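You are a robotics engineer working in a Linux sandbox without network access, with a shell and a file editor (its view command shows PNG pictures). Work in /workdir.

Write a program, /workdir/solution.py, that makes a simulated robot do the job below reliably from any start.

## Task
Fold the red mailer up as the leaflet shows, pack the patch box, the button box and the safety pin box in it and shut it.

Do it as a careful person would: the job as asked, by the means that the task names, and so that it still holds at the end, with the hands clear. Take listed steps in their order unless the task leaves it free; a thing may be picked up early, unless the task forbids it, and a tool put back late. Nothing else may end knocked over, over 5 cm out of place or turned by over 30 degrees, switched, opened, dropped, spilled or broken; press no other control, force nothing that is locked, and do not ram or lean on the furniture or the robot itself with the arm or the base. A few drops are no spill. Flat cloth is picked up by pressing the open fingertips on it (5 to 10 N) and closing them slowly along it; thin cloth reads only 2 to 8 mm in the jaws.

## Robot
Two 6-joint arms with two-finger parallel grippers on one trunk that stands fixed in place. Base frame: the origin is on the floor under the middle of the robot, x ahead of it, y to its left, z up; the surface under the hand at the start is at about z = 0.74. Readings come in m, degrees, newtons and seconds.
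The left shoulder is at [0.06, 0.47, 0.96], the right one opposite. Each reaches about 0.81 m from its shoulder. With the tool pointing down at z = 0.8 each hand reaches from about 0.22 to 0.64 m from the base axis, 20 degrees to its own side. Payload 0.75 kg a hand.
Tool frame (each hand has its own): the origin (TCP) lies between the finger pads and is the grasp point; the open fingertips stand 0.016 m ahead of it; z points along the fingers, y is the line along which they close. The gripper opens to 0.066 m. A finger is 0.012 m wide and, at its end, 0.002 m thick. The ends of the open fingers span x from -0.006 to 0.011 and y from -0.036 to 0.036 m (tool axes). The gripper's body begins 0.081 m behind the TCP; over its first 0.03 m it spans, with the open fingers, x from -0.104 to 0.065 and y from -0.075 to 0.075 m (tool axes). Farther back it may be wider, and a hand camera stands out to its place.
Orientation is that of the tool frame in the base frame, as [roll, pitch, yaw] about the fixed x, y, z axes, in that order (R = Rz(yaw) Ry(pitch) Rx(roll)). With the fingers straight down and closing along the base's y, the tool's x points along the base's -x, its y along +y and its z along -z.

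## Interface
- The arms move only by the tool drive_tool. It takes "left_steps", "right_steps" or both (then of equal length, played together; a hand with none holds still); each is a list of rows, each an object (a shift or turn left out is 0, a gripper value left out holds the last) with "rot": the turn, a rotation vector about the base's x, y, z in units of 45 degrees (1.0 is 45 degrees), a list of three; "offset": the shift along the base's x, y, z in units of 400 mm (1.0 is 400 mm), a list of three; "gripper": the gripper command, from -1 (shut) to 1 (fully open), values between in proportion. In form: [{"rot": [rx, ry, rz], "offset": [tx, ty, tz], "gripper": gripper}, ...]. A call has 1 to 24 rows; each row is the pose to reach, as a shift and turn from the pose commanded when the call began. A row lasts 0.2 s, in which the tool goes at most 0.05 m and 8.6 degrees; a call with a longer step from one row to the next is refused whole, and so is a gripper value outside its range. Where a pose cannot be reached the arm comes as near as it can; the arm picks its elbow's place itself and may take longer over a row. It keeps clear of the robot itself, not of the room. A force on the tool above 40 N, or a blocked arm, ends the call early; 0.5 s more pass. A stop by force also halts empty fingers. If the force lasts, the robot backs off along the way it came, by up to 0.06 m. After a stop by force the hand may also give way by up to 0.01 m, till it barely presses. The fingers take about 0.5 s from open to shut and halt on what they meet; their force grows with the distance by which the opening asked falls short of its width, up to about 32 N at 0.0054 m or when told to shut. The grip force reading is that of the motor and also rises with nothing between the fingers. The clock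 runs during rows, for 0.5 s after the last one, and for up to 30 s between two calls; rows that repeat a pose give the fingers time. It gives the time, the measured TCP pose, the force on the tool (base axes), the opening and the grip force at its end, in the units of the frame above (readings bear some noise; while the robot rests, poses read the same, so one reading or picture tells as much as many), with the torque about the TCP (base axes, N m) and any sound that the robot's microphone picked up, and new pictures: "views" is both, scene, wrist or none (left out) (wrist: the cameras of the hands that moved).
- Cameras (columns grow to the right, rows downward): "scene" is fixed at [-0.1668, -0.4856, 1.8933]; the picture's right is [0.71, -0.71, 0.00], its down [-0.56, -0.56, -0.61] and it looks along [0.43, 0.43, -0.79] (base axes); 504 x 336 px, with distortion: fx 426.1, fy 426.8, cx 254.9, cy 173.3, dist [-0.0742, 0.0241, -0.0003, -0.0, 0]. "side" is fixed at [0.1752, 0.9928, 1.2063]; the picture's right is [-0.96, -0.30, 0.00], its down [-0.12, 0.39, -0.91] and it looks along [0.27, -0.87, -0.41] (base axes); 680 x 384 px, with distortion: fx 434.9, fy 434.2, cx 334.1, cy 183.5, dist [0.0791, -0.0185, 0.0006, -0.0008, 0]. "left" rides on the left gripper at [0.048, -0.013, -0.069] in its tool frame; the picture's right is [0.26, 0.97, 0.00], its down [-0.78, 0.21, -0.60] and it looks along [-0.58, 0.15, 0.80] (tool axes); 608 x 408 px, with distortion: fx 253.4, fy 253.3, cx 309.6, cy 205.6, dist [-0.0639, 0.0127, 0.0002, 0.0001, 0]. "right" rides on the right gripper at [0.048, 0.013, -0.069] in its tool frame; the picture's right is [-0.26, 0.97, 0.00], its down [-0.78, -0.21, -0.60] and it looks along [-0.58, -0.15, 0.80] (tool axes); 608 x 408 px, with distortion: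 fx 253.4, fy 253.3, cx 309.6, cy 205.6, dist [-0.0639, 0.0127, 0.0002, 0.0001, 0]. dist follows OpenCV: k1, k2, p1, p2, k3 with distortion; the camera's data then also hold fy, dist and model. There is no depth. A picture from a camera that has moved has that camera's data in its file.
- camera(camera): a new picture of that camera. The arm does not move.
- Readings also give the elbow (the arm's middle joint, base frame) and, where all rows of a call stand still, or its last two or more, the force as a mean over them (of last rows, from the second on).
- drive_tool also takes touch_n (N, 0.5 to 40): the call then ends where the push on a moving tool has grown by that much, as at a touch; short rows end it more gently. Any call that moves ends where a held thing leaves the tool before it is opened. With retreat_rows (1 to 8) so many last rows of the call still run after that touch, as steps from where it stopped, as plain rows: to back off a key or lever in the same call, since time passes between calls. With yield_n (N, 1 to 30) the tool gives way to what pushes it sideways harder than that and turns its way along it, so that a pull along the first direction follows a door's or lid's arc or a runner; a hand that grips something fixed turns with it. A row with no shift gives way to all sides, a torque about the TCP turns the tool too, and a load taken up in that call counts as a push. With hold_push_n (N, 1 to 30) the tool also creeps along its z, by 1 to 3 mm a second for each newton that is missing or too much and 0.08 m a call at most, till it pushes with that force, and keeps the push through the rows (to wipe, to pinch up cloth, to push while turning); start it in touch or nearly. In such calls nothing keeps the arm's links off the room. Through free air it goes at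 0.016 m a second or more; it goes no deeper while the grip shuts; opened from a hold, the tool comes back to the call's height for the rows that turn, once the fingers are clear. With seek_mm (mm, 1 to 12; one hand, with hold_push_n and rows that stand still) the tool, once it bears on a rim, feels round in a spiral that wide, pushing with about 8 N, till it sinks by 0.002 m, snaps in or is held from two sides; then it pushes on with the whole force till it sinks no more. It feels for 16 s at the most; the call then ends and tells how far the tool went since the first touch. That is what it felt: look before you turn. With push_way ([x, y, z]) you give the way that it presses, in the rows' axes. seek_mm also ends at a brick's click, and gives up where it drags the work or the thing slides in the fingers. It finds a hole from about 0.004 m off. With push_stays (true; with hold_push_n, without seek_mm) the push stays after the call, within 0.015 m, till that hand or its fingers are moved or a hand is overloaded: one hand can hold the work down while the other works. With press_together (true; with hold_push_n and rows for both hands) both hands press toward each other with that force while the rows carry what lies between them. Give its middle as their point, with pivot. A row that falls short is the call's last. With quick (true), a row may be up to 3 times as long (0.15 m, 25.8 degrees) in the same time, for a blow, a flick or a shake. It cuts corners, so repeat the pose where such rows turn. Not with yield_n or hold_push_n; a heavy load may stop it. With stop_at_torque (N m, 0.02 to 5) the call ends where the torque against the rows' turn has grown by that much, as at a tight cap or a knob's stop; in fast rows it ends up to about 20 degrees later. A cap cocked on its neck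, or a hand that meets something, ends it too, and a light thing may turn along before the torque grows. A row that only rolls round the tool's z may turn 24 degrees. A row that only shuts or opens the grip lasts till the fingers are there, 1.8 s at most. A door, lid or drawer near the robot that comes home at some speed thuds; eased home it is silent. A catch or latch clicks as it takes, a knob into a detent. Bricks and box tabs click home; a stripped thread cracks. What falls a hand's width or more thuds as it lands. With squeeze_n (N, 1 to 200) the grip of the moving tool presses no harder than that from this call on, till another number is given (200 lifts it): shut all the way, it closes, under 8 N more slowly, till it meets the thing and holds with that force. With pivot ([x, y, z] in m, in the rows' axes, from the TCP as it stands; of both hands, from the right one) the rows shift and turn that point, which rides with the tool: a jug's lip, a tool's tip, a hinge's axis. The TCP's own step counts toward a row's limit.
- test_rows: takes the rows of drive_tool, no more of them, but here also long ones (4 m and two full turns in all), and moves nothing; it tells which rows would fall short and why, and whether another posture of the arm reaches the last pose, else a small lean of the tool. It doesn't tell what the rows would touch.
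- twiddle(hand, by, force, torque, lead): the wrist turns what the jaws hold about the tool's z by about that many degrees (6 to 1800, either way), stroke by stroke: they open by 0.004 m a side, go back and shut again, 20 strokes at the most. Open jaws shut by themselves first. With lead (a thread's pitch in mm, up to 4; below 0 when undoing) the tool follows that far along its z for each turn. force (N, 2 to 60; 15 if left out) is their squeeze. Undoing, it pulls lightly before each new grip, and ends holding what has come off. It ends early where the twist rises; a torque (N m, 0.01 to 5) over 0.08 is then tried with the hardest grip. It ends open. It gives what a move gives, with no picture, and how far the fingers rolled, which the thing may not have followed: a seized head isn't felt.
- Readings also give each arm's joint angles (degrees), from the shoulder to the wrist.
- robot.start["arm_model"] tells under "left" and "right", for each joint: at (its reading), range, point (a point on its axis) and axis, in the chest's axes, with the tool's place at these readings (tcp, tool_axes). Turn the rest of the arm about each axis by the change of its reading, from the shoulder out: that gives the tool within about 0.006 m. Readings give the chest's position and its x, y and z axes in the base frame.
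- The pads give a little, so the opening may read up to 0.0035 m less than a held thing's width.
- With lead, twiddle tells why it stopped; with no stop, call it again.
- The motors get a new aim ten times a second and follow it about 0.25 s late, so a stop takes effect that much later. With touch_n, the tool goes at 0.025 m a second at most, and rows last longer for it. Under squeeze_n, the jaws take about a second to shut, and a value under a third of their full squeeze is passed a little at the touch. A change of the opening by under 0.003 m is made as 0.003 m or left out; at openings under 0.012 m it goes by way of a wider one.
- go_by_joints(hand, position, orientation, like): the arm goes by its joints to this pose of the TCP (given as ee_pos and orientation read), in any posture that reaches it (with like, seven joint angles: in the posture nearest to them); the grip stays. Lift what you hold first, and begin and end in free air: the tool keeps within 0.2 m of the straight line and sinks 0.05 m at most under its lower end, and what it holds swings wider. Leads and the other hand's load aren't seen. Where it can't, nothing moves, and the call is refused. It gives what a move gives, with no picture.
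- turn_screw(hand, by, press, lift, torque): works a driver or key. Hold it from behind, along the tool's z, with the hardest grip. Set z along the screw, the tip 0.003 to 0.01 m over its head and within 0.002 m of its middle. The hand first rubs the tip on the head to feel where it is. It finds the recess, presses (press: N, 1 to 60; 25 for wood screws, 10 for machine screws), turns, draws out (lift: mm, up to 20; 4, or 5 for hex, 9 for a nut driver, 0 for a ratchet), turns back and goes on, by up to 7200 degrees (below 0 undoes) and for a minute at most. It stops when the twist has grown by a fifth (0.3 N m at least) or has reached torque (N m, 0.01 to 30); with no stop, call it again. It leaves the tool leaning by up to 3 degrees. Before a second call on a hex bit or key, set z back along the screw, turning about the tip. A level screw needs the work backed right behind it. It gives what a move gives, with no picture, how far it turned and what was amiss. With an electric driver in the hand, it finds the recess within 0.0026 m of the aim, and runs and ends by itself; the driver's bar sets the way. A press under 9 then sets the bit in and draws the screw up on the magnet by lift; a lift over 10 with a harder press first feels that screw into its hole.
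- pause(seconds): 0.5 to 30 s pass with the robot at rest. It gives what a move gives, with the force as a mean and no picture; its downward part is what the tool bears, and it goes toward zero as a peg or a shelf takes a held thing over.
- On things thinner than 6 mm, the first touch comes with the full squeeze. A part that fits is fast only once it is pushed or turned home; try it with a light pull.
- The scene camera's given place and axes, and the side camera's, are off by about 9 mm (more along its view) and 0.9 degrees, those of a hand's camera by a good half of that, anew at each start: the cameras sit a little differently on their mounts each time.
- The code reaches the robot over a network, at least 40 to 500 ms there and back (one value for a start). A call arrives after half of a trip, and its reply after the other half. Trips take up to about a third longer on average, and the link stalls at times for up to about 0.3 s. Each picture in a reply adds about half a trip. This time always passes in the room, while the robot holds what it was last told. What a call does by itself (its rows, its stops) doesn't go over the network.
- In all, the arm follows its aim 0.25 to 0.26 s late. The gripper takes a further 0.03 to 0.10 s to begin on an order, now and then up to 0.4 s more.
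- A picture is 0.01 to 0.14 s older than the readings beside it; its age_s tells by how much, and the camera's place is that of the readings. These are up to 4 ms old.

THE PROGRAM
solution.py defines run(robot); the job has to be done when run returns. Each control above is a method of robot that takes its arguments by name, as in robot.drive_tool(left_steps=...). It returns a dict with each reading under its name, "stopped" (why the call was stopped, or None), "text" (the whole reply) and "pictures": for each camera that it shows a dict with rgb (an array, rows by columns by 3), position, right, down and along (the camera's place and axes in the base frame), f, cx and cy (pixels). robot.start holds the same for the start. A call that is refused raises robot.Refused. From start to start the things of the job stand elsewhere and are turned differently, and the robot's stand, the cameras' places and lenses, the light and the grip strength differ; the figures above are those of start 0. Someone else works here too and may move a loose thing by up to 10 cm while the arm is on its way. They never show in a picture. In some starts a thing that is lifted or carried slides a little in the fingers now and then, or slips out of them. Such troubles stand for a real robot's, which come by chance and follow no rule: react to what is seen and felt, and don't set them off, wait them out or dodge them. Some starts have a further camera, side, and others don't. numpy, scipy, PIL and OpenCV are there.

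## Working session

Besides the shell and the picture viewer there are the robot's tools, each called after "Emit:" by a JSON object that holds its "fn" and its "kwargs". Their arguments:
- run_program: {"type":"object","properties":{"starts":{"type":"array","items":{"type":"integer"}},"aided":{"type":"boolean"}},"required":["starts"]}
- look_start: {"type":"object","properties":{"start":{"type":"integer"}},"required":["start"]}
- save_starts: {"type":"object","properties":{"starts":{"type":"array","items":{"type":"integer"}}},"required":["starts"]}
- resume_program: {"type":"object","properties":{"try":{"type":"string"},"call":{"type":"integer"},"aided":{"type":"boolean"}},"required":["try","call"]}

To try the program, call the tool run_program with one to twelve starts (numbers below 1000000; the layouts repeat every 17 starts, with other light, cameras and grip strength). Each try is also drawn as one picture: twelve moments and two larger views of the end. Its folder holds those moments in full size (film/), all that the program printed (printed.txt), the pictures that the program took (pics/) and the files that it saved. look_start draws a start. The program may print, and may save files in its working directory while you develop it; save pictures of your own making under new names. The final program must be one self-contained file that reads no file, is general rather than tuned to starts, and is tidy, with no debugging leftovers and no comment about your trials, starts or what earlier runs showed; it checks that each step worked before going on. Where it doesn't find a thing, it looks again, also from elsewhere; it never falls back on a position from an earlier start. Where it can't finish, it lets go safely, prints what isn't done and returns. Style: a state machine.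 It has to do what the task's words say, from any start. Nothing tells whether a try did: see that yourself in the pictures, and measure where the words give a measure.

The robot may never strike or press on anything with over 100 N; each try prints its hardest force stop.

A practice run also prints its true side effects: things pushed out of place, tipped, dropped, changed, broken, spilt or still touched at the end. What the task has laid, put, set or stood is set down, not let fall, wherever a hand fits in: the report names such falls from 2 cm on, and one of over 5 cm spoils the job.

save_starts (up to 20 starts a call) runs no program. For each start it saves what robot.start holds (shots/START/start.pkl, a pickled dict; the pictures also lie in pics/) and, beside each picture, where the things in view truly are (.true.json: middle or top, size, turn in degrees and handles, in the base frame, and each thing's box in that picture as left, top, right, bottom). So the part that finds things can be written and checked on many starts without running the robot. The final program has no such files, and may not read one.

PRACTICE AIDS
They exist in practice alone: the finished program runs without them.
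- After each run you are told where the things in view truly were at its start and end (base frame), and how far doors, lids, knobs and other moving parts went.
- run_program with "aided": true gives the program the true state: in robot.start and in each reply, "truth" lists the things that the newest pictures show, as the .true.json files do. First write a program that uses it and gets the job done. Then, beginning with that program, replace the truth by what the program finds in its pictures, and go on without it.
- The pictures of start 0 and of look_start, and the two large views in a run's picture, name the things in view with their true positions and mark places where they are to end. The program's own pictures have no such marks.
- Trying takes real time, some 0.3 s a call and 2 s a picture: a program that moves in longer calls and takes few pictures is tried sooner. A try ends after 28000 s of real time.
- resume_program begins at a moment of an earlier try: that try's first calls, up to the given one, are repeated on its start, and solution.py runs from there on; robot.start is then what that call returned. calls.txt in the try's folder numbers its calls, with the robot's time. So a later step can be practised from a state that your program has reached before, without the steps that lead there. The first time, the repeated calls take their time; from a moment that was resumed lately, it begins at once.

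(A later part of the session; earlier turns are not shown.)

```bash
cd /workdir; cat src/e_folds*
```

```text
class Folds(Bench):
    """The steps that fold the mailer. Each tells whether it has worked."""

    def drag(self, goal):
        """Slides the flat blank to the goal with two fingertips on its base."""
        arm, start, R = self.left, self.place, aim(-self.place.yaw, 0)
        self.jump(arm, ((0, 0, 90), R))
        self.go(arm, ((0, 0, 90), R, 66))
        self.survey(arm)
        start = self.place
        self.go(arm, ((0, 0, 12), R, 66))
        self.rig.settle(arm)
        self.go(arm, ((0, 0, 3), R, 66), ((0, 0, 3), R, 66, -EZ * 14), step=0.005)
        path = []
        for share in (0.25, 0.5, 0.75, 1):
            self.place = start.toward(goal, share, 1.2 * share)
            path.append(self.world((0, 0, 3), R, 66, -EZ * 14))
        self.rig.move(arm, *path, step=0.01, turn=2)
        self.go(arm, ((0, 0, 3), R, 66), ((0, 0, 12), R, 66), ((-30, 0, 170), R, 66))
        self.place = goal
        self.survey(arm)

    def lever(self, arm, panel, edge, out, roll, lean, angle, press, squeeze, wait):
        """Bends a flat panel up by its edge: one finger stands on the panel while the other squeezes the edge."""
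        n = A([cosd(out), sind(out), 0])
        R, z = rot(n, lean) @ aim(out + 180, 1.9, roll), 2.05 + 4.9 * sind(abs(lean))

        def at(gap, up=0, bend=0, force=0, grip=66):
            return carried(panel, {panel: bend}, A([*edge, z + up]) + n * (gap - 33), R, grip, -EZ * force)

        self.go(arm, at(3, 70))
        self.survey(arm)
        self.go(arm, at(3, 20), at(3, 5), step=0.015)
        self.rig.settle(arm)
        self.go(arm, at(3), at(3, force=press), step=0.005)
        self.go(arm, *[at(0.5, force=press, grip=52)] * 4, squeeze_n=squeeze)
        if self.pinches(arm, 56, 65):
            self.go(arm, *(at(0.5, 0, angle * share, press, 52) for share in (1 / 3, 2 / 3, 1)), turn=3)
            self.rig.wait(wait)
            worked, half = self.pinches(arm, 56, 65), angle / 2
            self.go(arm, at(0.5, 0, half, press / 2, 52))
        else:
            worked, half = False, 0
        self.go(arm, at(3, 0, half, 2), at(3, 4, half), at(3, 30, half))
        self.go(arm, at(3, 70), squeeze_n=200)
        return worked

    def lift_wing(self):
        """Bends the lid's left wing up, so that it can serve as a handle."""
        self.hold(self.right, on_flat_wall)
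        self.jump(self.left, ((190, 120, 110), aim(-90, 0, -90)))
        if not self.lever(self.left, 'lw', (200, 151), 90, -90, -22, 38, 16, 10, 3):
            return False
        self.angles['lw'] = 17
        return True

    def fold_back_wall(self):
        """Takes the lid by its wing and carries it far over, till the back wall stays upright."""
        arm, now = self.left, self.angles
        self.hold(self.right, on_flat_wall)

        def wing(back, bend, grip=0, off=0, out=0, lid=0):
            return carried('lw', dict(back=back, lid=lid, lw=bend), (195, 122 + out, 1.5 + off), aim(-90, 90, -90), grip)

        def scoop(y, z):
            return lower_at(A([195, y, z]), aim(-90, 60, -90), 66)

        way_out = [((-10, 200, 200), aim(-100, 70, -90), 30), ((-120, 130, 200), aim(-110, 50, -90), 30)]
        if now['back'] < 20:
            self.go(arm, ((-20, 60, 130), aim(-90, 0, -90), 66))
            self.jump(arm, scoop(175, 90), flip=True)
            self.go(arm, scoop(165, 20))
            self.rig.settle(arm)
            self.go(arm, scoop(160, 5), scoop(135, 5), step=0.01)
            self.go(arm, wing(0, 35, 50, 22), wing(0, 35, 12, 3), wing(0, 35), step=0.005)
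        else:
            self.jump(arm, way_out[1], flip=True)
            self.go(arm, way_out[0], *(wing(now['back'], 0, grip, out=out, lid=now['lid'])
                                       for grip, out in ((50, 60), (50, 0), (0, 0), (0, 0))))
        if not self.pinches(arm, 1, 9):
            self.back_off(arm)
            return False
        backs = [a for a in (15, 28, 40, 55, 70, 83, 95, 108, 120, 130, 140, 150, 157, 163) if a > now['back']]
        bends = np.interp(backs, (15, 95, 160), (35, 5, -24))
        self.go(arm, *map(wing, backs, bends), step=0.015)
        self.rig.wait(18)
        self.go(arm, wing(140, -14), wing(120, -5), wing(105, 0), wing(93, 0), step=0.015)
        self.go(arm, wing(93, 0, 40), wing(93, 0, 40, out=60))
        now.update(back=85, lid=5, lw=0, lbe=-8, rbe=-8)
        self.go(arm, *way_out)
        self.jump(arm, ((-130, 100, 200), aim(0, 2, 90)))
        self.survey(arm, back=(85, 70, 100, 55), lid=(5, 5, 5, 5))
        return now['back'] > 77

    def lift_front_edge(self):
        self.hold(self.right, on_flat_wall)
        if not self.lever(self.left, 'front', (-132, 40), 180, 90, 0, 34, 15, 16, 7):
            return False
        self.angles['front'] = 14
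        return True

    def fold_front_wall(self):
        """Scoops the front wall up and pushes it far over, till it stays upright."""
        arm, y = self.left, -25
        self.hold(self.right, on_flat_wall)

        def low(x, z, tilt, grip=66):
            return lower_at(A([x, y, z]), aim(0, tilt, 90), grip)

        def pinch(front, grip=0, off=0):
            return carried('front', dict(front=front), (-114, y, 1.5 + off), aim(0, 90, 90), grip)

        def push(front, tilt):
            x, _, z = on('front', (-116, y, -0.5), dict(front=front))
            return low(x, z, tilt, 30)

        if self.angles['front'] < 35:
            self.go(arm, low(-135, 70, 30), low(-142, 25, 50))
            self.rig.settle(arm)
            self.go(arm, low(-138, 5, 52), low(-116, 5, 52), step=0.008)
            self.go(arm, pinch(36, 50, 23), pinch(42, 12, 4), pinch(45), step=0.005)
            if not self.pinches(arm, 1, 12):
                self.back_off(arm)
                return False
            self.go(arm, pinch(58), pinch(72), pinch(85), step=0.008)
        else:
            self.go(arm, low(-125, 110, 25, 30), push(self.angles['front'] - 25, 25), push(85, 25), step=0.015)
        self.go(arm, push(100, 25), push(120, 35), push(140, 35), push(160, 32), step=0.008)
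        self.rig.wait(16)
        self.go(arm, push(140, 35), push(115, 35), push(95, 35), push(80, 35), low(-85, 100, 30, 30), step=0.012)
        self.angles.update(front=87, lfe=-11, rfe=-11)
        self.go(arm, ((-130, 100, 200), aim(0, 2, 90), 36))
        self.survey(arm, front=(87, 72, 102, 55, 14))
        return self.angles['front'] > 77

    def shift_tray(self):
        """Takes the mailer by its front wall to the middle, where both hands reach its sides."""
        arm, R = self.left, aim(0, 0, 90)
        for other in self.rig.arms:
            self.let_go(other)
        self.rest(self.right)

        def at(z, grip=0):
            return (-61, 35, z), R, grip

        self.jump(arm, ((-130, 100, 200), R))
        self.go(arm, at(110, 36), at(55, 36), at(55), at(55), at(59))
        if self.pinches(arm, 1, 6):
            start, path = self.place, []
            turned = Place(MIDDLE.x, start.y - 0.1 * (start.y - MIDDLE.y), 0.15 * start.yaw)
            for self.place in (start.toward(turned, 0.5), turned, turned.toward(MIDDLE, 0.5, 1), MIDDLE):
                path.append(self.world(*at(59)))
            self.rig.move(arm, *path, step=0.012, turn=3)
        self.go(arm, at(55), at(55, 30), at(130, 30), ((-80, 200, 150), R, 30))
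        self.stand_by(arm)
        self.survey(arm)
        return self.place.near(MIDDLE, 0.015, 5)

    def fold_ear(self, arm, wall):
        """Sweeps an ear in with the shut fingers and on beyond square, till it stays in."""
        s, k, ear = arm.s, 1 if wall == 'back' else -1, arm.side[0] + wall[0] + 'e'
        self.hold(self.other(arm), on_base)
        stand = min(self.angles[wall], 88)

        def at(a):
            azimuth = np.interp(a, (0, 90, 155), (-92, -88, -80) if k > 0 else (-87, -88, -96))
            point = on(ear, (k * 73, s * (95 + np.interp(a, (30, 100), (47, 36))), -3), {ear: a, wall: stand})
            early = np.interp(a, (25, 55, 85), (1, 0.3, 0))
            return point + EZ * 5 * early, aim(s * azimuth, 56 - 6 * early, s * 32 * early * (k > 0))

        first = min(self.angles[ear], 85) - 20
        self.jump(arm, behind(70, *at(first)))
        self.go(arm, behind(70, *at(first)), at(first))
        self.go(arm, *(at(a) for a in (0, 25, 55, 85, 115, 140, 157) if a > first), step=0.01)
        self.rig.wait(6)
        self.go(arm, at(135), at(110), at(85), at(72), behind(70, *at(72)), step=0.012)
        self.stand_by(arm)
        self.survey(arm, **{ear: (89, 74, 104, 55, 30, 0)})
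        return self.angles[ear] > 82

    def lean_lid_back(self, arm):
        """Bends the lid back by a wing, so that it stays out of the side walls' way, and sets the back wall upright."""
        s, now = arm.s, self.angles
        self.hold(self.other(arm), on_base)
        R = rz(-15 * s) @ aim(-90 * s, 90, -90 * s)

        def at(back, lid, grip=0, out=0):
            return carried('lid', dict(back=back, lid=lid), (195, s * (122 + out), 1.5), R, grip)

        back, lid = now['back'], now['lid']
        self.jump(arm, at(back, lid, out=90))
        self.go(arm, at(back, lid, 50, 70), at(back, lid, 50), at(back, lid), at(back, lid))
        if self.pinches(arm, 1, 6):
            if lid > -8:
                self.go(arm, at(84, -15), at(88, -30), at(92, -45), step=0.008)
                self.rig.wait(4)
            self.go(arm, at(95, -30), at(98, -22), at(90, -15), step=0.01)
            back, lid = 90, -15
        self.go(arm, at(back, lid, 40), at(back, lid, 40, 90))
        self.stand_by(arm)
        self.survey(arm, back=(84, 76, 76), lid=(-13, -13, 3))
        return now['back'] > 68 and now['lid'] < -7

    def hold_for_wall(self, arm, grasp=on_base):
        """Has the other hand hold its own side: by the wall if that is finished, else with this grasp."""
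        other = self.other(arm)
        self.hold(other, round_wall if self.angles[other.side[0] + 'i'] > 70 else grasp)

    def lift_side_edge(self, arm):
        s, inner = arm.s, arm.side[0] + 'i'
        self.hold_for_wall(arm)
        self.jump(arm, ((0, s * 215, 110), aim(-90 * s, 2, 90 * s)))
        worked = self.lever(arm, inner, (0, s * 248.5), 90 * s, 90 * s, 0, 31, 15, 16, 6)
        self.angles[inner] = 13 * worked
        self.go(arm, ((0, s * 230, 110), aim(-90 * s, 0, 90 * s), 66))
        return worked

    @staticmethod
    def jaws(s, point, tilt, grip, end):
        """A pose for work on a side wall; end: +1 puts the upper fingertip at the point, -1 the lower one."""
        across = A([0, -s * cosd(tilt), sind(tilt)])
        return point - end * across * grip / 2, rot(EX, -s * tilt) @ rot(EY, -7) @ aim(-90 * s, 0, -90 * s), grip

    def raise_side_wall(self, arm):
        """Scoops up the edge of a side wall and carries the wall upright, so that it stays half raised."""
        s, (outer, inner) = arm.s, (arm.side[0] + k for k in 'oi')
        self.hold_for_wall(arm)

        def scoop(y, z, tilt):
            return self.jaws(s, A([-25, s * y, z]), tilt, 66, -1)

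        def pinch(a, b, grip=0, off=0, reach=52):
            point = on(inner, (-25, s * (178.2 + reach), 1.5 + off), {outer: a, inner: b})
            return self.jaws(s, point, 90 - a - b, grip, 0)

        self.jump(arm, scoop(265, 60, 45))
        self.go(arm, scoop(260, 20, 52))
        self.rig.settle(arm)
        self.go(arm, scoop(256, 6, 54), scoop(232, 6, 54), step=0.01)
        self.go(arm, pinch(0, 34, 50, 23), pinch(0, 40, 12, 4), pinch(2, 41), step=0.005)
        if not self.pinches(arm, 1, 9):
            self.back_off(arm)
            return False
        self.go(arm, pinch(15, 33), pinch(30, 25), pinch(45, 20), pinch(60, 15), pinch(75, 11), pinch(90, 8), step=0.012)
        self.rig.wait(3)
        worked = self.pinches(arm, 1, 9)
        self.go(arm, pinch(70, 10), pinch(50, 12), pinch(50, 12, 30), pinch(50, 12, 30, reach=95), step=0.015)
        self.angles.update({outer: 48, inner: 13})
        return worked

    def roll_side_wall(self, arm):
        """Sweeps the inner wall over the ears and down, squeezes the double wall and slides its tabs to their slots."""
        s, (outer, top, inner) = arm.s, (arm.side[0] + k for k in 'oti')
        self.hold_for_wall(arm, on_ears)

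        def sweep(a, curl, tilt):
            reach = np.interp(curl, (92, 145), (52, 59))
            point = on(inner, (-25, s * (178.2 + reach), -0.5), {outer: a, top: curl / 2, inner: curl / 2})
            gap = np.interp(curl, (120, 160), (103.5, 101)) - s * point[1]
            return self.jaws(s, point, tilt, 66 if curl < 100 else min(66, gap / cosd(tilt)), 1)

        def astride(y, z, grip):
            return self.jaws(s, A([-25, s * y, z]), 0, grip, 0)

        above = self.jaws(s, A([-25, s * 235, 125]), 55, 66, 1)
        self.jump(arm, above)
        self.go(arm, above, self.jaws(s, A([-25, s * 215, 112]), 58, 66, 1))
        curl = self.angles[top] + self.angles[inner]
        if curl < 40:
            stages = (50, 12, 58), (70, 25, 52), (86, 50, 40), (90, 70, 27), (90, 92, 17)
        else:
            stages = (45, curl - 20, 58), (70, curl - 5, 37), (90, min(curl, 99), 17)
        self.go(arm, *(sweep(*stage) for stage in (*stages, (90, 120, 14), (90, 145, 9), (90, 160, 3))), step=0.008)
        self.go(arm, astride(92, 18, 14), astride(95, 21, 0), astride(95, 21, 0))
        rolled = self.pinches(arm, 6, 12)
        if rolled:
            self.go(arm, *[astride(95, 21, 0)] * 3, squeeze_n=4)
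            self.go(arm, astride(95, 14, 0), step=0.003)
            self.go(arm, *[astride(95, 14, 24)] * 2, squeeze_n=200)
        self.go(arm, astride(92, 14 if rolled else 21, 40), astride(92, 120, 40))
        self.survey(arm, **{outer: (90, 50, 50), top: (80, 45, 20), inner: (100, 62, 45)})
        return rolled and self.angles[outer] > 82

    def lock_side_wall(self, arm):
        """Presses on top of the rolled wall till its tabs are home."""
        s, (outer, top, inner) = arm.s, (arm.side[0] + k for k in 'oti')
        self.hold_for_wall(arm, on_ears)

        def at(z, force=0):
            return (-25, s * 93, z), aim(0, 0, -90 * s), 0, -EZ * force

        self.jump(arm, at(120))
        self.go(arm, at(120), at(84))
        self.rig.settle(arm)
        self.go(arm, at(76), at(75, 22), step=0.004)
        self.go(arm, at(76), at(120), step=0.012)
        self.angles.update({outer: 90, top: 90, inner: 90})
        self.stand_by(arm)
        self.survey(arm)
        return self.rig.clicks >= 2 * sum(self.angles[k] > 70 for k in ('li', 'ri'))

    def fold_tuck(self, arm):
        """Takes the tuck flap by its end and bends it till it stays well turned in."""
        s, now = arm.s, self.angles
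        self.hold(self.other(arm), on_wall)

        def at(tuck, grip=0, out=0):
            return carried('tuck', now | dict(tuck=tuck), (283, s * (64 + out), 1.5), aim(-90 * s, 90, 90 * s), grip)

        first = now['tuck']
        self.stand_by(arm)
        self.jump(arm, at(first, out=110))
        self.go(arm, at(first, 50, 60), at(first, 50), at(first), at(first))
        if self.pinches(arm, 1, 6):
            self.go(arm, *map(at, np.linspace(first, 112, 7)[1:]), turn=8)
            self.rig.wait(2)
            self.go(arm, at(85), at(60), turn=8)
            first = 60
        self.go(arm, at(first, 16), at(first, 16, 90))
        self.stand_by(arm)
        self.survey(arm, tuck=(60, 45, 75, 25, 0))
        return now['tuck'] > 45

    def fold_wing(self, arm):
        """Rolls a wing of the lid over with one finger and squeezes it against the other, till it stays square."""
        s, wing, now = arm.s, arm.side[0] + 'w', self.angles
        self.hold(self.other(arm), on_wall)
        R, lid = rz(-15 * s) @ aim(-90 * s, 90, -90 * s), now['lid']

        def at(a, forward=0, margin=66, out=0):
            height = 42 * sind(a) + (1.5 if a > 90 else -4) * abs(cosd(a))
            grip = min(66, height + 1.5 + margin) if a > 90 else 66
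            point = 200, s * (87.2 + 42 * cosd(a) + 1.5 * sind(a) + out), 1.5 + height - grip / 2
            return carried('lid', dict(back=now['back'], lid=lid + forward), point, R, grip)

        first = min(now[wing], 85) - 25
        self.jump(arm, at(first, out=90))
        self.go(arm, at(first, out=50), at(first))
        self.go(arm, *(at(*stage) for stage in ((10, 8), (35, 16), (65, 16), (95, 14), (120, 12, 8), (142, 10, 2),
                                                (160, 10, 0)) if stage[0] > first), step=0.01)
        self.rig.wait(2)
        self.go(arm, at(135, 10, 6), at(110, 10, 10), at(85, 10), at(70, 10), at(70, 10, out=90), step=0.012)
        self.stand_by(arm)
        self.survey(arm, **{wing: (90, 75, 105, 50, 0)})
        return now[wing] > 84

    def shut_lid(self, arm):
        """Brings the lid down with one finger on it and one on the tuck flap, which so goes in behind the front wall."""
        s, now = arm.s, self.angles
        self.hold(self.other(arm), on_wall)

        def astride(lid, tuck, down, back, grip=None, tilt=0, push=(0, 0, 0)):
            angles = dict(back=90, lid=lid, tuck=tuck)
            flap, top = on('tuck', (247 + down, s * 30, -1), angles), on('lid', (247 - back, s * 30, -1), angles)
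            if grip is None:
                grip, tilt = np.linalg.norm(top - flap), math.degrees(math.atan2(top[2] - flap[2], top[0] - flap[0]))
            half = A([cosd(tilt), 0, sind(tilt)]) * grip / 2
            return flap + half if down else top - half, rot(EY, -tilt) @ aim(-90 * s, 22), grip, push

        first = astride(now['back'] + now['lid'] - 90, now['tuck'], 38, 0, 66)
        self.go(arm, ((20, s * 190, 270), aim(-90 * s, 35), 66), (first[0] + EZ * 30, *first[1:]))
        self.go(arm, first, astride(15, 78, 38, 0, 60, 0, (0, 0, -2)),
                *(astride(*stage, push=(ahead, 0, -3)) for *stage, ahead in (
                    (30, 95, 40, 24, 1), (42, 112, 40, 34, 2), (52, 120, 40, 40, 3), (58, 118, 38, 40, 3),
                    (65, 112, 34, 40, 3))), step=0.008)
        self.go(arm, *(astride(lid, 90, 0, 38, 66, tilt, (0, 0, -3)) for lid, tilt in ((66, 22), (75, 12), (84, 5), (91, 0))),
                step=0.006)
        self.rig.wait(8)
        point, R, grip, _ = astride(88, 90, 0, 38, 66)
        self.go(arm, (point, R, grip), (point + EZ * 15, R, grip), step=0.008)
        self.go(arm, (point + EZ * 110, R, grip))
        now.update(back=90, lid=90, tuck=90, lw=90, rw=90)
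        self.stand_by(arm)
        self.survey(arm, lid=(90, 80, 65, 45, 25))
        return now['lid'] > 86
```

```bash
cd /workdir; cat src/f_boxes*; cat dev2.py; cat lab.py
```

```text
STATIONS = [Place(*v) for v in ((0.44, 0.165, 29), (0.43, 0.18, 33), (0.42, 0.18, 37), (0.41, 0.19, 41))]
SEARCH = ((0.42, -0.06), (0.45, -0.25), (0.3, -0.2), (0.36, 0.06))
GAP = (0.004, 0.0095)
ROW = {'patch box': 52, 'button box': -55}


class Boxes(Bench):
    """The steps that move the three boxes, all with the right hand."""

    def clear(self, poses, angles=None, place=None):
        """Whether the open hand stays off the mailer in these poses."""
        P = np.vstack([p + HAND_POINTS @ R.T for p, R, *_ in poses])
        return gap_to_mailer(P, place or self.place, angles or self.angles) > 0.01

    def look_over(self, target, swing):
        """Pictures of this part of the table from the right hand and the fixed camera."""
        pose = self.gaze(self.right, target, swing, 8, 0, 0.3)
        if pose is None or not self.clear([pose]):
            return []
        self.rig.jump(self.right, pose)
        views = self.rig.look(self.right, self.scene)
        self.free |= bare_table(views[0])
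        return views

    def look_for(self, box):
        """Searches for a box, first where it was last seen."""
        targets = ([] if box.centre is None else [box.centre]) + [A([x, y, TABLE]) for x, y in SEARCH]
        for swing, target in itertools.product((40, -30), targets):
            self.rest(self.right)
            if box.find(self.look_over(target, swing)):
                return
        raise Trouble(f'the {box.name} cannot be found')

    def find_boxes(self):
        views = [view for x, y in SEARCH[:3] for view in self.look_over(A([x, y, TABLE]), 40)]
        for box in self.cartons:
            if not box.find(views):
                self.look_for(box)
            self.free |= box.covers(CELLS, (0.012, 0.012))
        self.free = cv2.morphologyEx(self.free.astype('uint8'), cv2.MORPH_CLOSE, np.ones((3, 3))) > 0
        self.station = self.choose_station()
        return True

    def choose_station(self):
        """Where the front and back walls are folded: the first place at which the blank's far half has room."""
        room = clearance(self.free)

        def margin(place):
            P = RIM @ place.R.T + place.t
            return min(cells(room, P[P[:, 0] > 0.45]).min(), 0.018)

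        return max(STATIONS, key=margin)

    def packing_axes(self, place):
        return place.R @ aim(0, 10, 180)

    def packing_grasp(self, box, angles=None, place=None):
        """Axes with which the hand can take a box and carry it into the mailer, or None."""
        place = place or self.place
        goal = place.at(0, 0, 100), self.packing_axes(place)
        for azimuth in sorted((wrap(box.yaw), wrap(box.yaw + 180)), key=lambda a: abs(a + 40)):
            R = aim(azimuth, 10, 180)
            poses = [(box.centre + EZ * up, R) for up in (-0.003, 0.04)]
            if abs(azimuth) < 165 and self.right.reaches(poses + [goal]) and self.clear(poses, angles, place):
                return R
        return None

    def spots(self, box):
        """The box in all places that keep out of the folding's way and from which it can be packed, the best first."""
        X, Y, _ = np.moveaxis(MIDDLE.local(CELLS), -1, 0)
        taken = ~self.free | ((abs(X) < 72) & (Y > -300)) | under_mailer(self.station.local(CELLS) / 1000, margin=0.015)
        room, found = clearance(~taken), []
        for x, y, yaw in itertools.product(np.arange(0.24, 0.61, 0.01), np.arange(-0.37, -0.15, 0.008), (0, -90)):
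            spot = copy.copy(box)
            spot.centre, spot.yaw = A([x, y, TABLE + box.size[2] / 2]), yaw
            spare = cells(room, spot.footprint()).min()
            if spare > 0.007 and self.packing_grasp(spot, TRAY, MIDDLE) is not None:
                found.append((math.hypot(x - 0.5, y + 0.27) - 3 * min(spare, 0.02), spot))
        return [spot for _, spot in sorted(found, key=lambda pair: pair[0])]

    def plan_parking(self, waiting):
        """The place for the first of these boxes that leaves room for the rest, or None."""
        def apart(spots, other):
            return [(spot, P) for spot, P in spots if not other.covers(P, GAP).any()]

        def first(choices):
            return next((spot for spot, _ in choices[0]
                         if len(choices) == 1 or first([apart(spots, spot) for spots in choices[1:]])), None)

        choices = [[(spot, spot.footprint(GAP)) for spot in self.spots(box)] for box in waiting]
        for i, other in itertools.product(range(len(waiting)), self.cartons):
            if other not in waiting[:i + 1]:
                choices[i] = apart(choices[i], other)
        return first(choices)

    def hover(self, box, choose):
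        """Brings the open hand over a box and makes sure of its place; choose() gives the hand's axes."""
        arm = self.right
        for _ in range(4):
            R, thought = choose(), box.centre
            if R is None:
                return None
            self.rig.jump(arm, (thought + EZ * 0.07, R))
            self.rig.move(arm, (thought + EZ * 0.04, R, OPEN))
            views = self.rig.look(arm)
            if not (box.fit(views, box.centre, box.yaw) or box.find(views)):
                self.look_for(box)
            elif np.linalg.norm(box.centre - thought) < 0.012:
                return choose()
        return None

    def pick(self, box, R):
        """Takes the box by its long sides and lifts it a little."""
        arm, at = self.right, box.centre - EZ * 0.003
        self.rig.move(arm, (at + EZ * 0.018, R, box.size[1] + 0.014))
        self.rig.settle(arm)
        self.rig.move(arm, (at, R, None), step=0.006, touch_n=16)
        self.rig.move(arm, *[(at, R, 0)] * 3, squeeze_n=10)
        if not self.has(box):
            self.back_off(arm)
            return False
        self.carried = box
        self.rig.move(arm, (at + EZ * 0.028, R, 0), step=0.012, carrying=True)
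        return True

    def has(self, box):
        return self.pinches(self.right, box.size[1] * 1000 - 5, box.size[1] * 1000 + 3)

    def set_down(self, box, centre, R, spare):
        """Lowers the carried box to this place and opens the fingers by the spare width."""
        arm = self.right
        p, axes = arm.tip()
        yaw = math.degrees(math.atan2(axes[1, 1], axes[0, 1])) - 90
        if box.fit(self.rig.look(arm), p + EZ * 0.003, yaw, held=True):
            centre = centre - R[:, 0] * (axes[:, 0] @ (box.centre - p - EZ * 0.003)) * [1, 1, 0]
        if not self.has(box):
            raise Stopped(arm, f'the {box.name} has slipped out')
        at = centre - EZ * 0.0035
        self.rig.move(arm, (A([*at[:2], p[2]]), R, 0), (at + EZ * 0.018, R, 0), step=0.02, carrying=True)
        self.rig.settle(arm)
        self.rig.move(arm, (at, R, 0), step=0.005, carrying=True)
        self.carried = None
        self.rig.move(arm, *[(at, R, box.size[1] + spare)] * 2, squeeze_n=200)
        self.rig.move(arm, (at + EZ * 0.02, R, None), (A([*at[:2], max(p[2], TABLE + 0.05)]), R, None), step=0.015)
        box.centre, box.yaw, box.pitch = centre, math.degrees(math.atan2(R[1, 1], R[0, 1])) - 90, 0

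    def slide(self, box, R, centre, yaw, offset=(0, 0, 0), height=0.05):
        """Presses on top of a box with the fingertips and slides it to the given place."""
        arm, top = self.right, offset + EZ * (box.size[2] / 2 + 0.0049 * abs(R[2, 0]))
        turn = rz(wrap(yaw - box.yaw, 180))
        start, end = (box.centre + top, R, 0.016), (centre + turn @ top, turn @ R, 0.016)
        self.rig.move(arm, (start[0] + EZ * height, *start[1:]), (start[0] + EZ * 0.006, *start[1:]))
        self.rig.settle(arm)
        self.rig.move(arm, start, (*start, -EZ * 8), (*end, -EZ * 8), end, (end[0] + EZ * 0.01, *end[1:]), step=0.005)
        self.rig.move(arm, (end[0] + EZ * height, end[1], OPEN))
        box.centre, box.yaw = centre, yaw

    def draw_near(self, box):
        """Slides a box that lies too far off toward the right shoulder."""
        toward = unit((box.centre - self.right.shoulder) * [1, 1, 0])
        azimuth = math.degrees(math.atan2(toward[1], toward[0]))
        R = self.hover(box, lambda: next((R for R in (aim(azimuth, tilt) for tilt in (25, 35, 45))
                                          if self.right.reaches([(box.centre + EZ * up, R) for up in (0, 0.07)])), None))
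        if R is None:
            raise Trouble(f'the {box.name} is out of reach')
        self.slide(box, R, box.centre - toward * 0.06, box.yaw)

    def park(self, box):
        """Sets a box aside, out of the way of the folding."""
        arm, waiting = self.right, [box] + [b for b in self.cartons if b is not box and b.name not in self.parked]
        spot = self.plan_parking(waiting)
        if spot is None:
            raise Trouble('there is no room to set the boxes aside')
        centre, yaw = spot.centre, spot.yaw

        def ways():
            for tilt, azimuth, end in itertools.product((10, -10, 22, -22, -32), (box.yaw, box.yaw + 180), (yaw, yaw + 180)):
                poses = [(box.centre + EZ * up, aim(azimuth, tilt, 180)) for up in (0.07, -0.003)]
                if abs(wrap(end - azimuth)) < 150 and arm.reaches(poses + [(centre, aim(end, tilt, 180))]):
                    yield poses[0][1], aim(end, tilt, 180)
            yield None, None

        if self.hover(box, lambda: next(ways())[0]) is None:
            self.draw_near(box)
            return False
        R, final = next(ways())
        if not self.pick(box, R):
            return False
        self.rig.move(arm, (centre + EZ * 0.025, final, 0), carrying=True)
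        self.set_down(box, centre, final, 0.012)
        self.parked.add(box.name)
        return box.fit(self.rig.look(arm), box.centre, box.yaw)

    def corners(self, box):
        """The least and the greatest X and Y of a box in the mailer's frame."""
        P = self.place.local(box.footprint())[:, :2]
        return P.min(0), P.max(0)

    def look_inside(self, box):
        """Measures the mailer and a box that has been put into it."""
        self.go(self.right, ((-5, self.place.local(box.centre)[1] / 2, 110), aim(0, 10, 180), 66))
        self.survey(self.right)
        views = self.rig.look(self.right)
        return box.fit(views, box.centre, box.yaw) or box.find(views, CARD)

    def pack(self, box):
        """Carries a box round the lid's wing and sets it down in the mailer, as far to its side as the fingers allow."""
        arm = self.right
        self.hold(self.left, on_wall)
        if box.name in ROW:
            y = np.clip(ROW[box.name], -27, 18)
        else:
            y = (self.corners(self.cartons[0])[0][1] + self.corners(self.cartons[1])[1][1]) / 2
        x, R = self.place.local(box.centre)[0], aim(0, 10, 180)
        self.jump(arm, ((-20, -260, 120), R))
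        self.go(arm, ((x, -265, 90), R, 66))
        grasp = self.hover(box, lambda: self.packing_grasp(box))
        if grasp is None or not self.pick(box, grasp):
            return False
        self.go(arm, ((x, -250, 35), R), ((-5, -240, 35), R), ((-5, -150, 100), R), ((0, y, 100), R), carrying=True)
        self.set_down(box, self.place.at(3, y, 11), self.packing_axes(self.place), 0.012 if box.name in ROW else 0.005)
        return self.look_inside(box)

    def stow(self, box):
        """Slides a packed box to its place in the row, clear of where the lid's flaps come down."""
        side = np.sign(ROW.get(box.name, 0))
        y = ROW.get(box.name, self.place.local(box.centre)[1])
        low, high = self.corners(box)
        if low[0] > -50 and max(high[1], -low[1]) < 81.5 and abs((low + high)[1] / 2 - y) < 3:
            self.go(self.right, ((-20, -260, 120), aim(0, 10, 180), 66))
            return True
        self.slide(box, self.place.R @ aim(30 * side, 18, 180), self.place.at(3, y, 11), self.place.yaw,
                   self.place.R @ A([0, -0.008 * side, 0]), 0.08)
        self.look_inside(box)
        return False
# appended to the real program in dev builds: logging, truth comparison, checkpoints
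import sys; sys.path.insert(0,'/workdir')
import lab, pickle, time
NAMES={'front':'front wall','back':'back wall','lid':'lid','tuck':'tuck flap'}
for _s,_w in (('l','left'),('r','right')):
    NAMES.update({_s+'fe':_w+' front ear',_s+'be':_w+' back ear',_s+'w':_w+' lid wing',_s+'o':_w+' outer wall',_s+'t':_w+' wall top',_s+'i':_w+' inner wall'})
def exact_place(T):
    m=T['red mailer']; pl=Place(m['centre'][0],m['centre'][1],m['yaw']+90); U=[(0,0)]; V=[m['centre'][:2]]
    for n,u in (('front wall',(-59,0)),('back wall',(59,0)),('left outer wall',(0,98.3)),('right outer wall',(0,-98.3))):
        if n in T: U.append(u); V.append(T[n]['pivot'][:2])
    U=A(U)/1000; V=A(V); f=least_squares(lambda x:np.append((U@rz(x[2])[:2,:2].T+x[:2]-V).ravel(),(x[2]-pl.yaw)*.001),[pl.x,pl.y,pl.yaw]); return Place(*f.x)
class Dev(Job):
    def true(self):
        P=self.rig.robot; return {k:P.ALL[n]['now'] for k,n in NAMES.items() if n in P.ALL}
    def perr(self):
        T=self.rig.robot.ALL
        if 'red mailer' not in T: return '(%.3f %.3f %.0f)'%(self.place.x,self.place.y,self.place.yaw)
        e=exact_place(T); return '(%.3f %.3f %.0f) err %.1f %.1f %.1f'%(e.x,e.y,e.yaw,*e.local(self.place.t)[:2],self.place.yaw-e.yaw)+(' tilt%d'%T['red mailer']['tilt'] if T['red mailer']['tilt'] else '')
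    def survey(self,*arms,**g):
        P=self.rig.robot; before=(self.place,dict(self.angles)); look=self.rig.look; got=[]
        self.rig.look=lambda *e:(got.append(look(*e)),got[-1])[1]
        try: best=super().survey(*arms,**g)
        finally: del self.rig.look
        t=self.true(); ks=[k for k in self.angles if k in g or (k in('front','back','lid') and abs(self.angles[k])>3) or abs(t.get(k,self.angles[k])-self.angles[k])>5]
        print('   [%d] survey %s h%d/%d v%.1f '%(P.n,self.perr(),best['hits'],best['sought'],best['vague']*1000)+' '.join('%s=%.0f%s'%(k,self.angles[k],'/%.0f'%t[k] if k in t else '') for k in ks))
        pickle.dump(dict(n=P.n,views=[dict(v.__dict__,rgb=v.rgb.astype('uint8')) for v in got[0]],place=before[0].__dict__,angles=before[1],guess=g,true=t,T=dict(P.ALL)),open('sv_%04d.pkl'%P.n,'wb'))
        return best
    def pinches(self,arm,a,b):
        ok=super().pinches(arm,a,b); print('   [%d] width %.1f%s'%(self.rig.robot.n,arm.width*1000,'' if ok else ' !!')); return ok
    def take_sights(self,c):
        ok=super().take_sights(c); print('   sights',[len(e.sights) for e in (self.scene,*self.rig.arms)],'fingers',[len(a.finger_fits) for a in self.rig.arms],'miss %.2f'%MISS[-1] if MISS else '',self.place and self.perr(),self.left.offsets,self.right.offsets); return ok
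    def boxes(self):
        T=self.rig.robot.ALL; out=[]
        for b in self.cartons:
            if b.centre is None: continue
            s='%s (%.3f %.3f %.0f)'%(b.name[:3],*b.centre[:2],wrap(b.yaw,180))
            if b.name in T: t=T[b.name]; s+=' err %s'%np.append((b.centre-t['centre'])*1e3,wrap(b.yaw-t['yaw'],180)).round()+(' tilt%d'%t['tilt'] if t.get('tilt') else '')
            out.append(s)
        return '; '.join(out)
    def attempt(self,name,step,args):
        P=self.rig.robot; i=[s[0] for s in self.states()].index(name)
        if STOP and name==STOP: raise Trouble('dev stop')
        print('[%d] t=%.0f #%d %s'%(P.n,P.time,i,name)); lab.save2(self,P.n,i)
        ok=super().attempt(name,step,args)
        if 'box' in name: print('   ',self.boxes())
        if not ok: print('   FAILED',name,' '.join('%s=%.0f'%kv for kv in self.true().items() if abs(kv[1])>3))
        return ok
MISS=[]; _cal=calibrate
def calibrate(*a):
    r=_cal(*a); MISS.append(r[1]); return r
def body(P):
    if RESUME:
        job,i=lab.load2(*RESUME,P,globals()); job.holds={k:(globals()[v[0]],v[1][-2::-1]) if isinstance(v[0],str) else v for k,v in job.holds.items()}; job.work(i if START is None else START)
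    else: Dev(P).work()
def run(robot): lab.main(robot,body)
"dev harness: logging robot proxy, truth, checkpoints"
import pickle, contextlib, glob, time, traceback, numpy as np
np.set_printoptions(precision=1,suppress=True,linewidth=170)
DRY=False
class Proxy:
    def __init__(s,robot,n0=0):
        s._r=robot; s.start=robot.start; s.Refused=robot.Refused; s.n=n0; s.log=[]; s.T={}; s.ALL={}; s.time=0; s.note('start',{},robot.start)
    def note(s,name,kw,r):
        if r.get('truth'): s.T={t['name'].replace('red mailer ',''):t for t in r['truth']}; s.ALL.update(s.T)
        s.time=r.get('time_s',s.time)
        s.log.append(dict(n=s.n,name=name,kw=kw,r={k:v for k,v in r.items() if k!='pictures'}))
        if r.get('stopped'): print('   [%d] stopped:'%s.n,r['stopped'][:140])
        for l in r.get('text','').split('\n'):
            if 'short by' in l or 'sound' in l or 'heard' in l: print('   [%d]'%s.n,l[:200])
    def __getattr__(s,name):
        if name.startswith('_'): raise AttributeError(name)
        def f(**kw):
            s.n+=1; r=getattr(s._r,name)(**kw); s.note(name,kw,r); return r
        return f
    def angles(s,tag=''):
        m=s.T.get('red mailer',{})
        print('[%d]'%s.n,tag,m.get('centre'),m.get('yaw',-90)+90,m.get('tilt'),{short(k):v['now'] for k,v in s.T.items() if abs(v.get('now',0))>0.9})
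def short(k):
    k=k.replace(' wall','').replace('lid wing','wing'); w=k.split()
    return k if len(w)==1 else ''.join(x[0] for x in w)
def save(job,name):
    rig=getattr(job,'rig',job); r=rig.robot; rig.robot=None
    import copy
    pickle.dump((r.n,freeze(job)),open(f'ck_{name}.pkl','wb')); rig.robot=r; print('CHECKPOINT',name,'call',r.n)
def freeze(o,memo=None):
    memo={} if memo is None else memo
    if id(o) in memo: return memo[id(o)]
    if type(o).__name__=='function': return {'__fn':o.__name__}
    if isinstance(o,dict): return {k:freeze(v,memo) for k,v in o.items()}
    if isinstance(o,(list,tuple)): return type(o)(freeze(v,memo) for v in o)
    if hasattr(o,'__dict__') and not callable(o):
        d=memo[id(o)]={'__cls':type(o).__name__}; d.update({k:freeze(v,memo) for k,v in o.__dict__.items()}); return d
    return o
def thaw(o,G,memo=None):
    memo={} if memo is None else memo
    if id(o) in memo: return memo[id(o)]
    if isinstance(o,dict):
        if '__fn' in o: return G[o['__fn']]
        if '__cls' in o:
            x=memo[id(o)]=object.__new__(G[o['__cls']]); x.__dict__.update({k:thaw(v,G,memo) for k,v in o.items() if k!='__cls'}); return x
        return {k:thaw(v,G,memo) for k,v in o.items()}
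    if isinstance(o,(list,tuple)): return type(o)(thaw(v,G,memo) for v in o)
    return o
def load(run,name,P,G):
    n,o=pickle.load(open(glob.glob(f'/workdir/runs/{run}/ck_{name}.pkl')[0],'rb')); job=thaw(o,G); rig=getattr(job,'rig',job); rig.robot=P
    for a in rig.arms:
        if not hasattr(a,'push'): a.push=np.zeros(3)
    if P is not None: P.n=n
    return job
def main(robot,body):
    with open('out.txt','w',buffering=1) as f, contextlib.redirect_stdout(f):
        P=Proxy(robot); t=time.time()
        try: body(P)
        except Exception: traceback.print_exc(file=f)
        finally: pickle.dump(P.log,open('log.pkl','wb')); print('real time %.0f s'%(time.time()-t))
def save2(job,n,i):
    if DRY: return
    r=job.rig.robot; job.rig.robot=None
    try: pickle.dump((i,freeze(job)),open('ck_%04d.pkl'%n,'wb'))
    finally: job.rig.robot=r
def load2(run,n,P,G):
    i,o=pickle.load(open(glob.glob('/workdir/runs/%03d_*/ck_%04d.pkl'%(run,n))[0],'rb')); job=thaw(o,G); job.rig.robot=P; P.n=n
    return job,i
```

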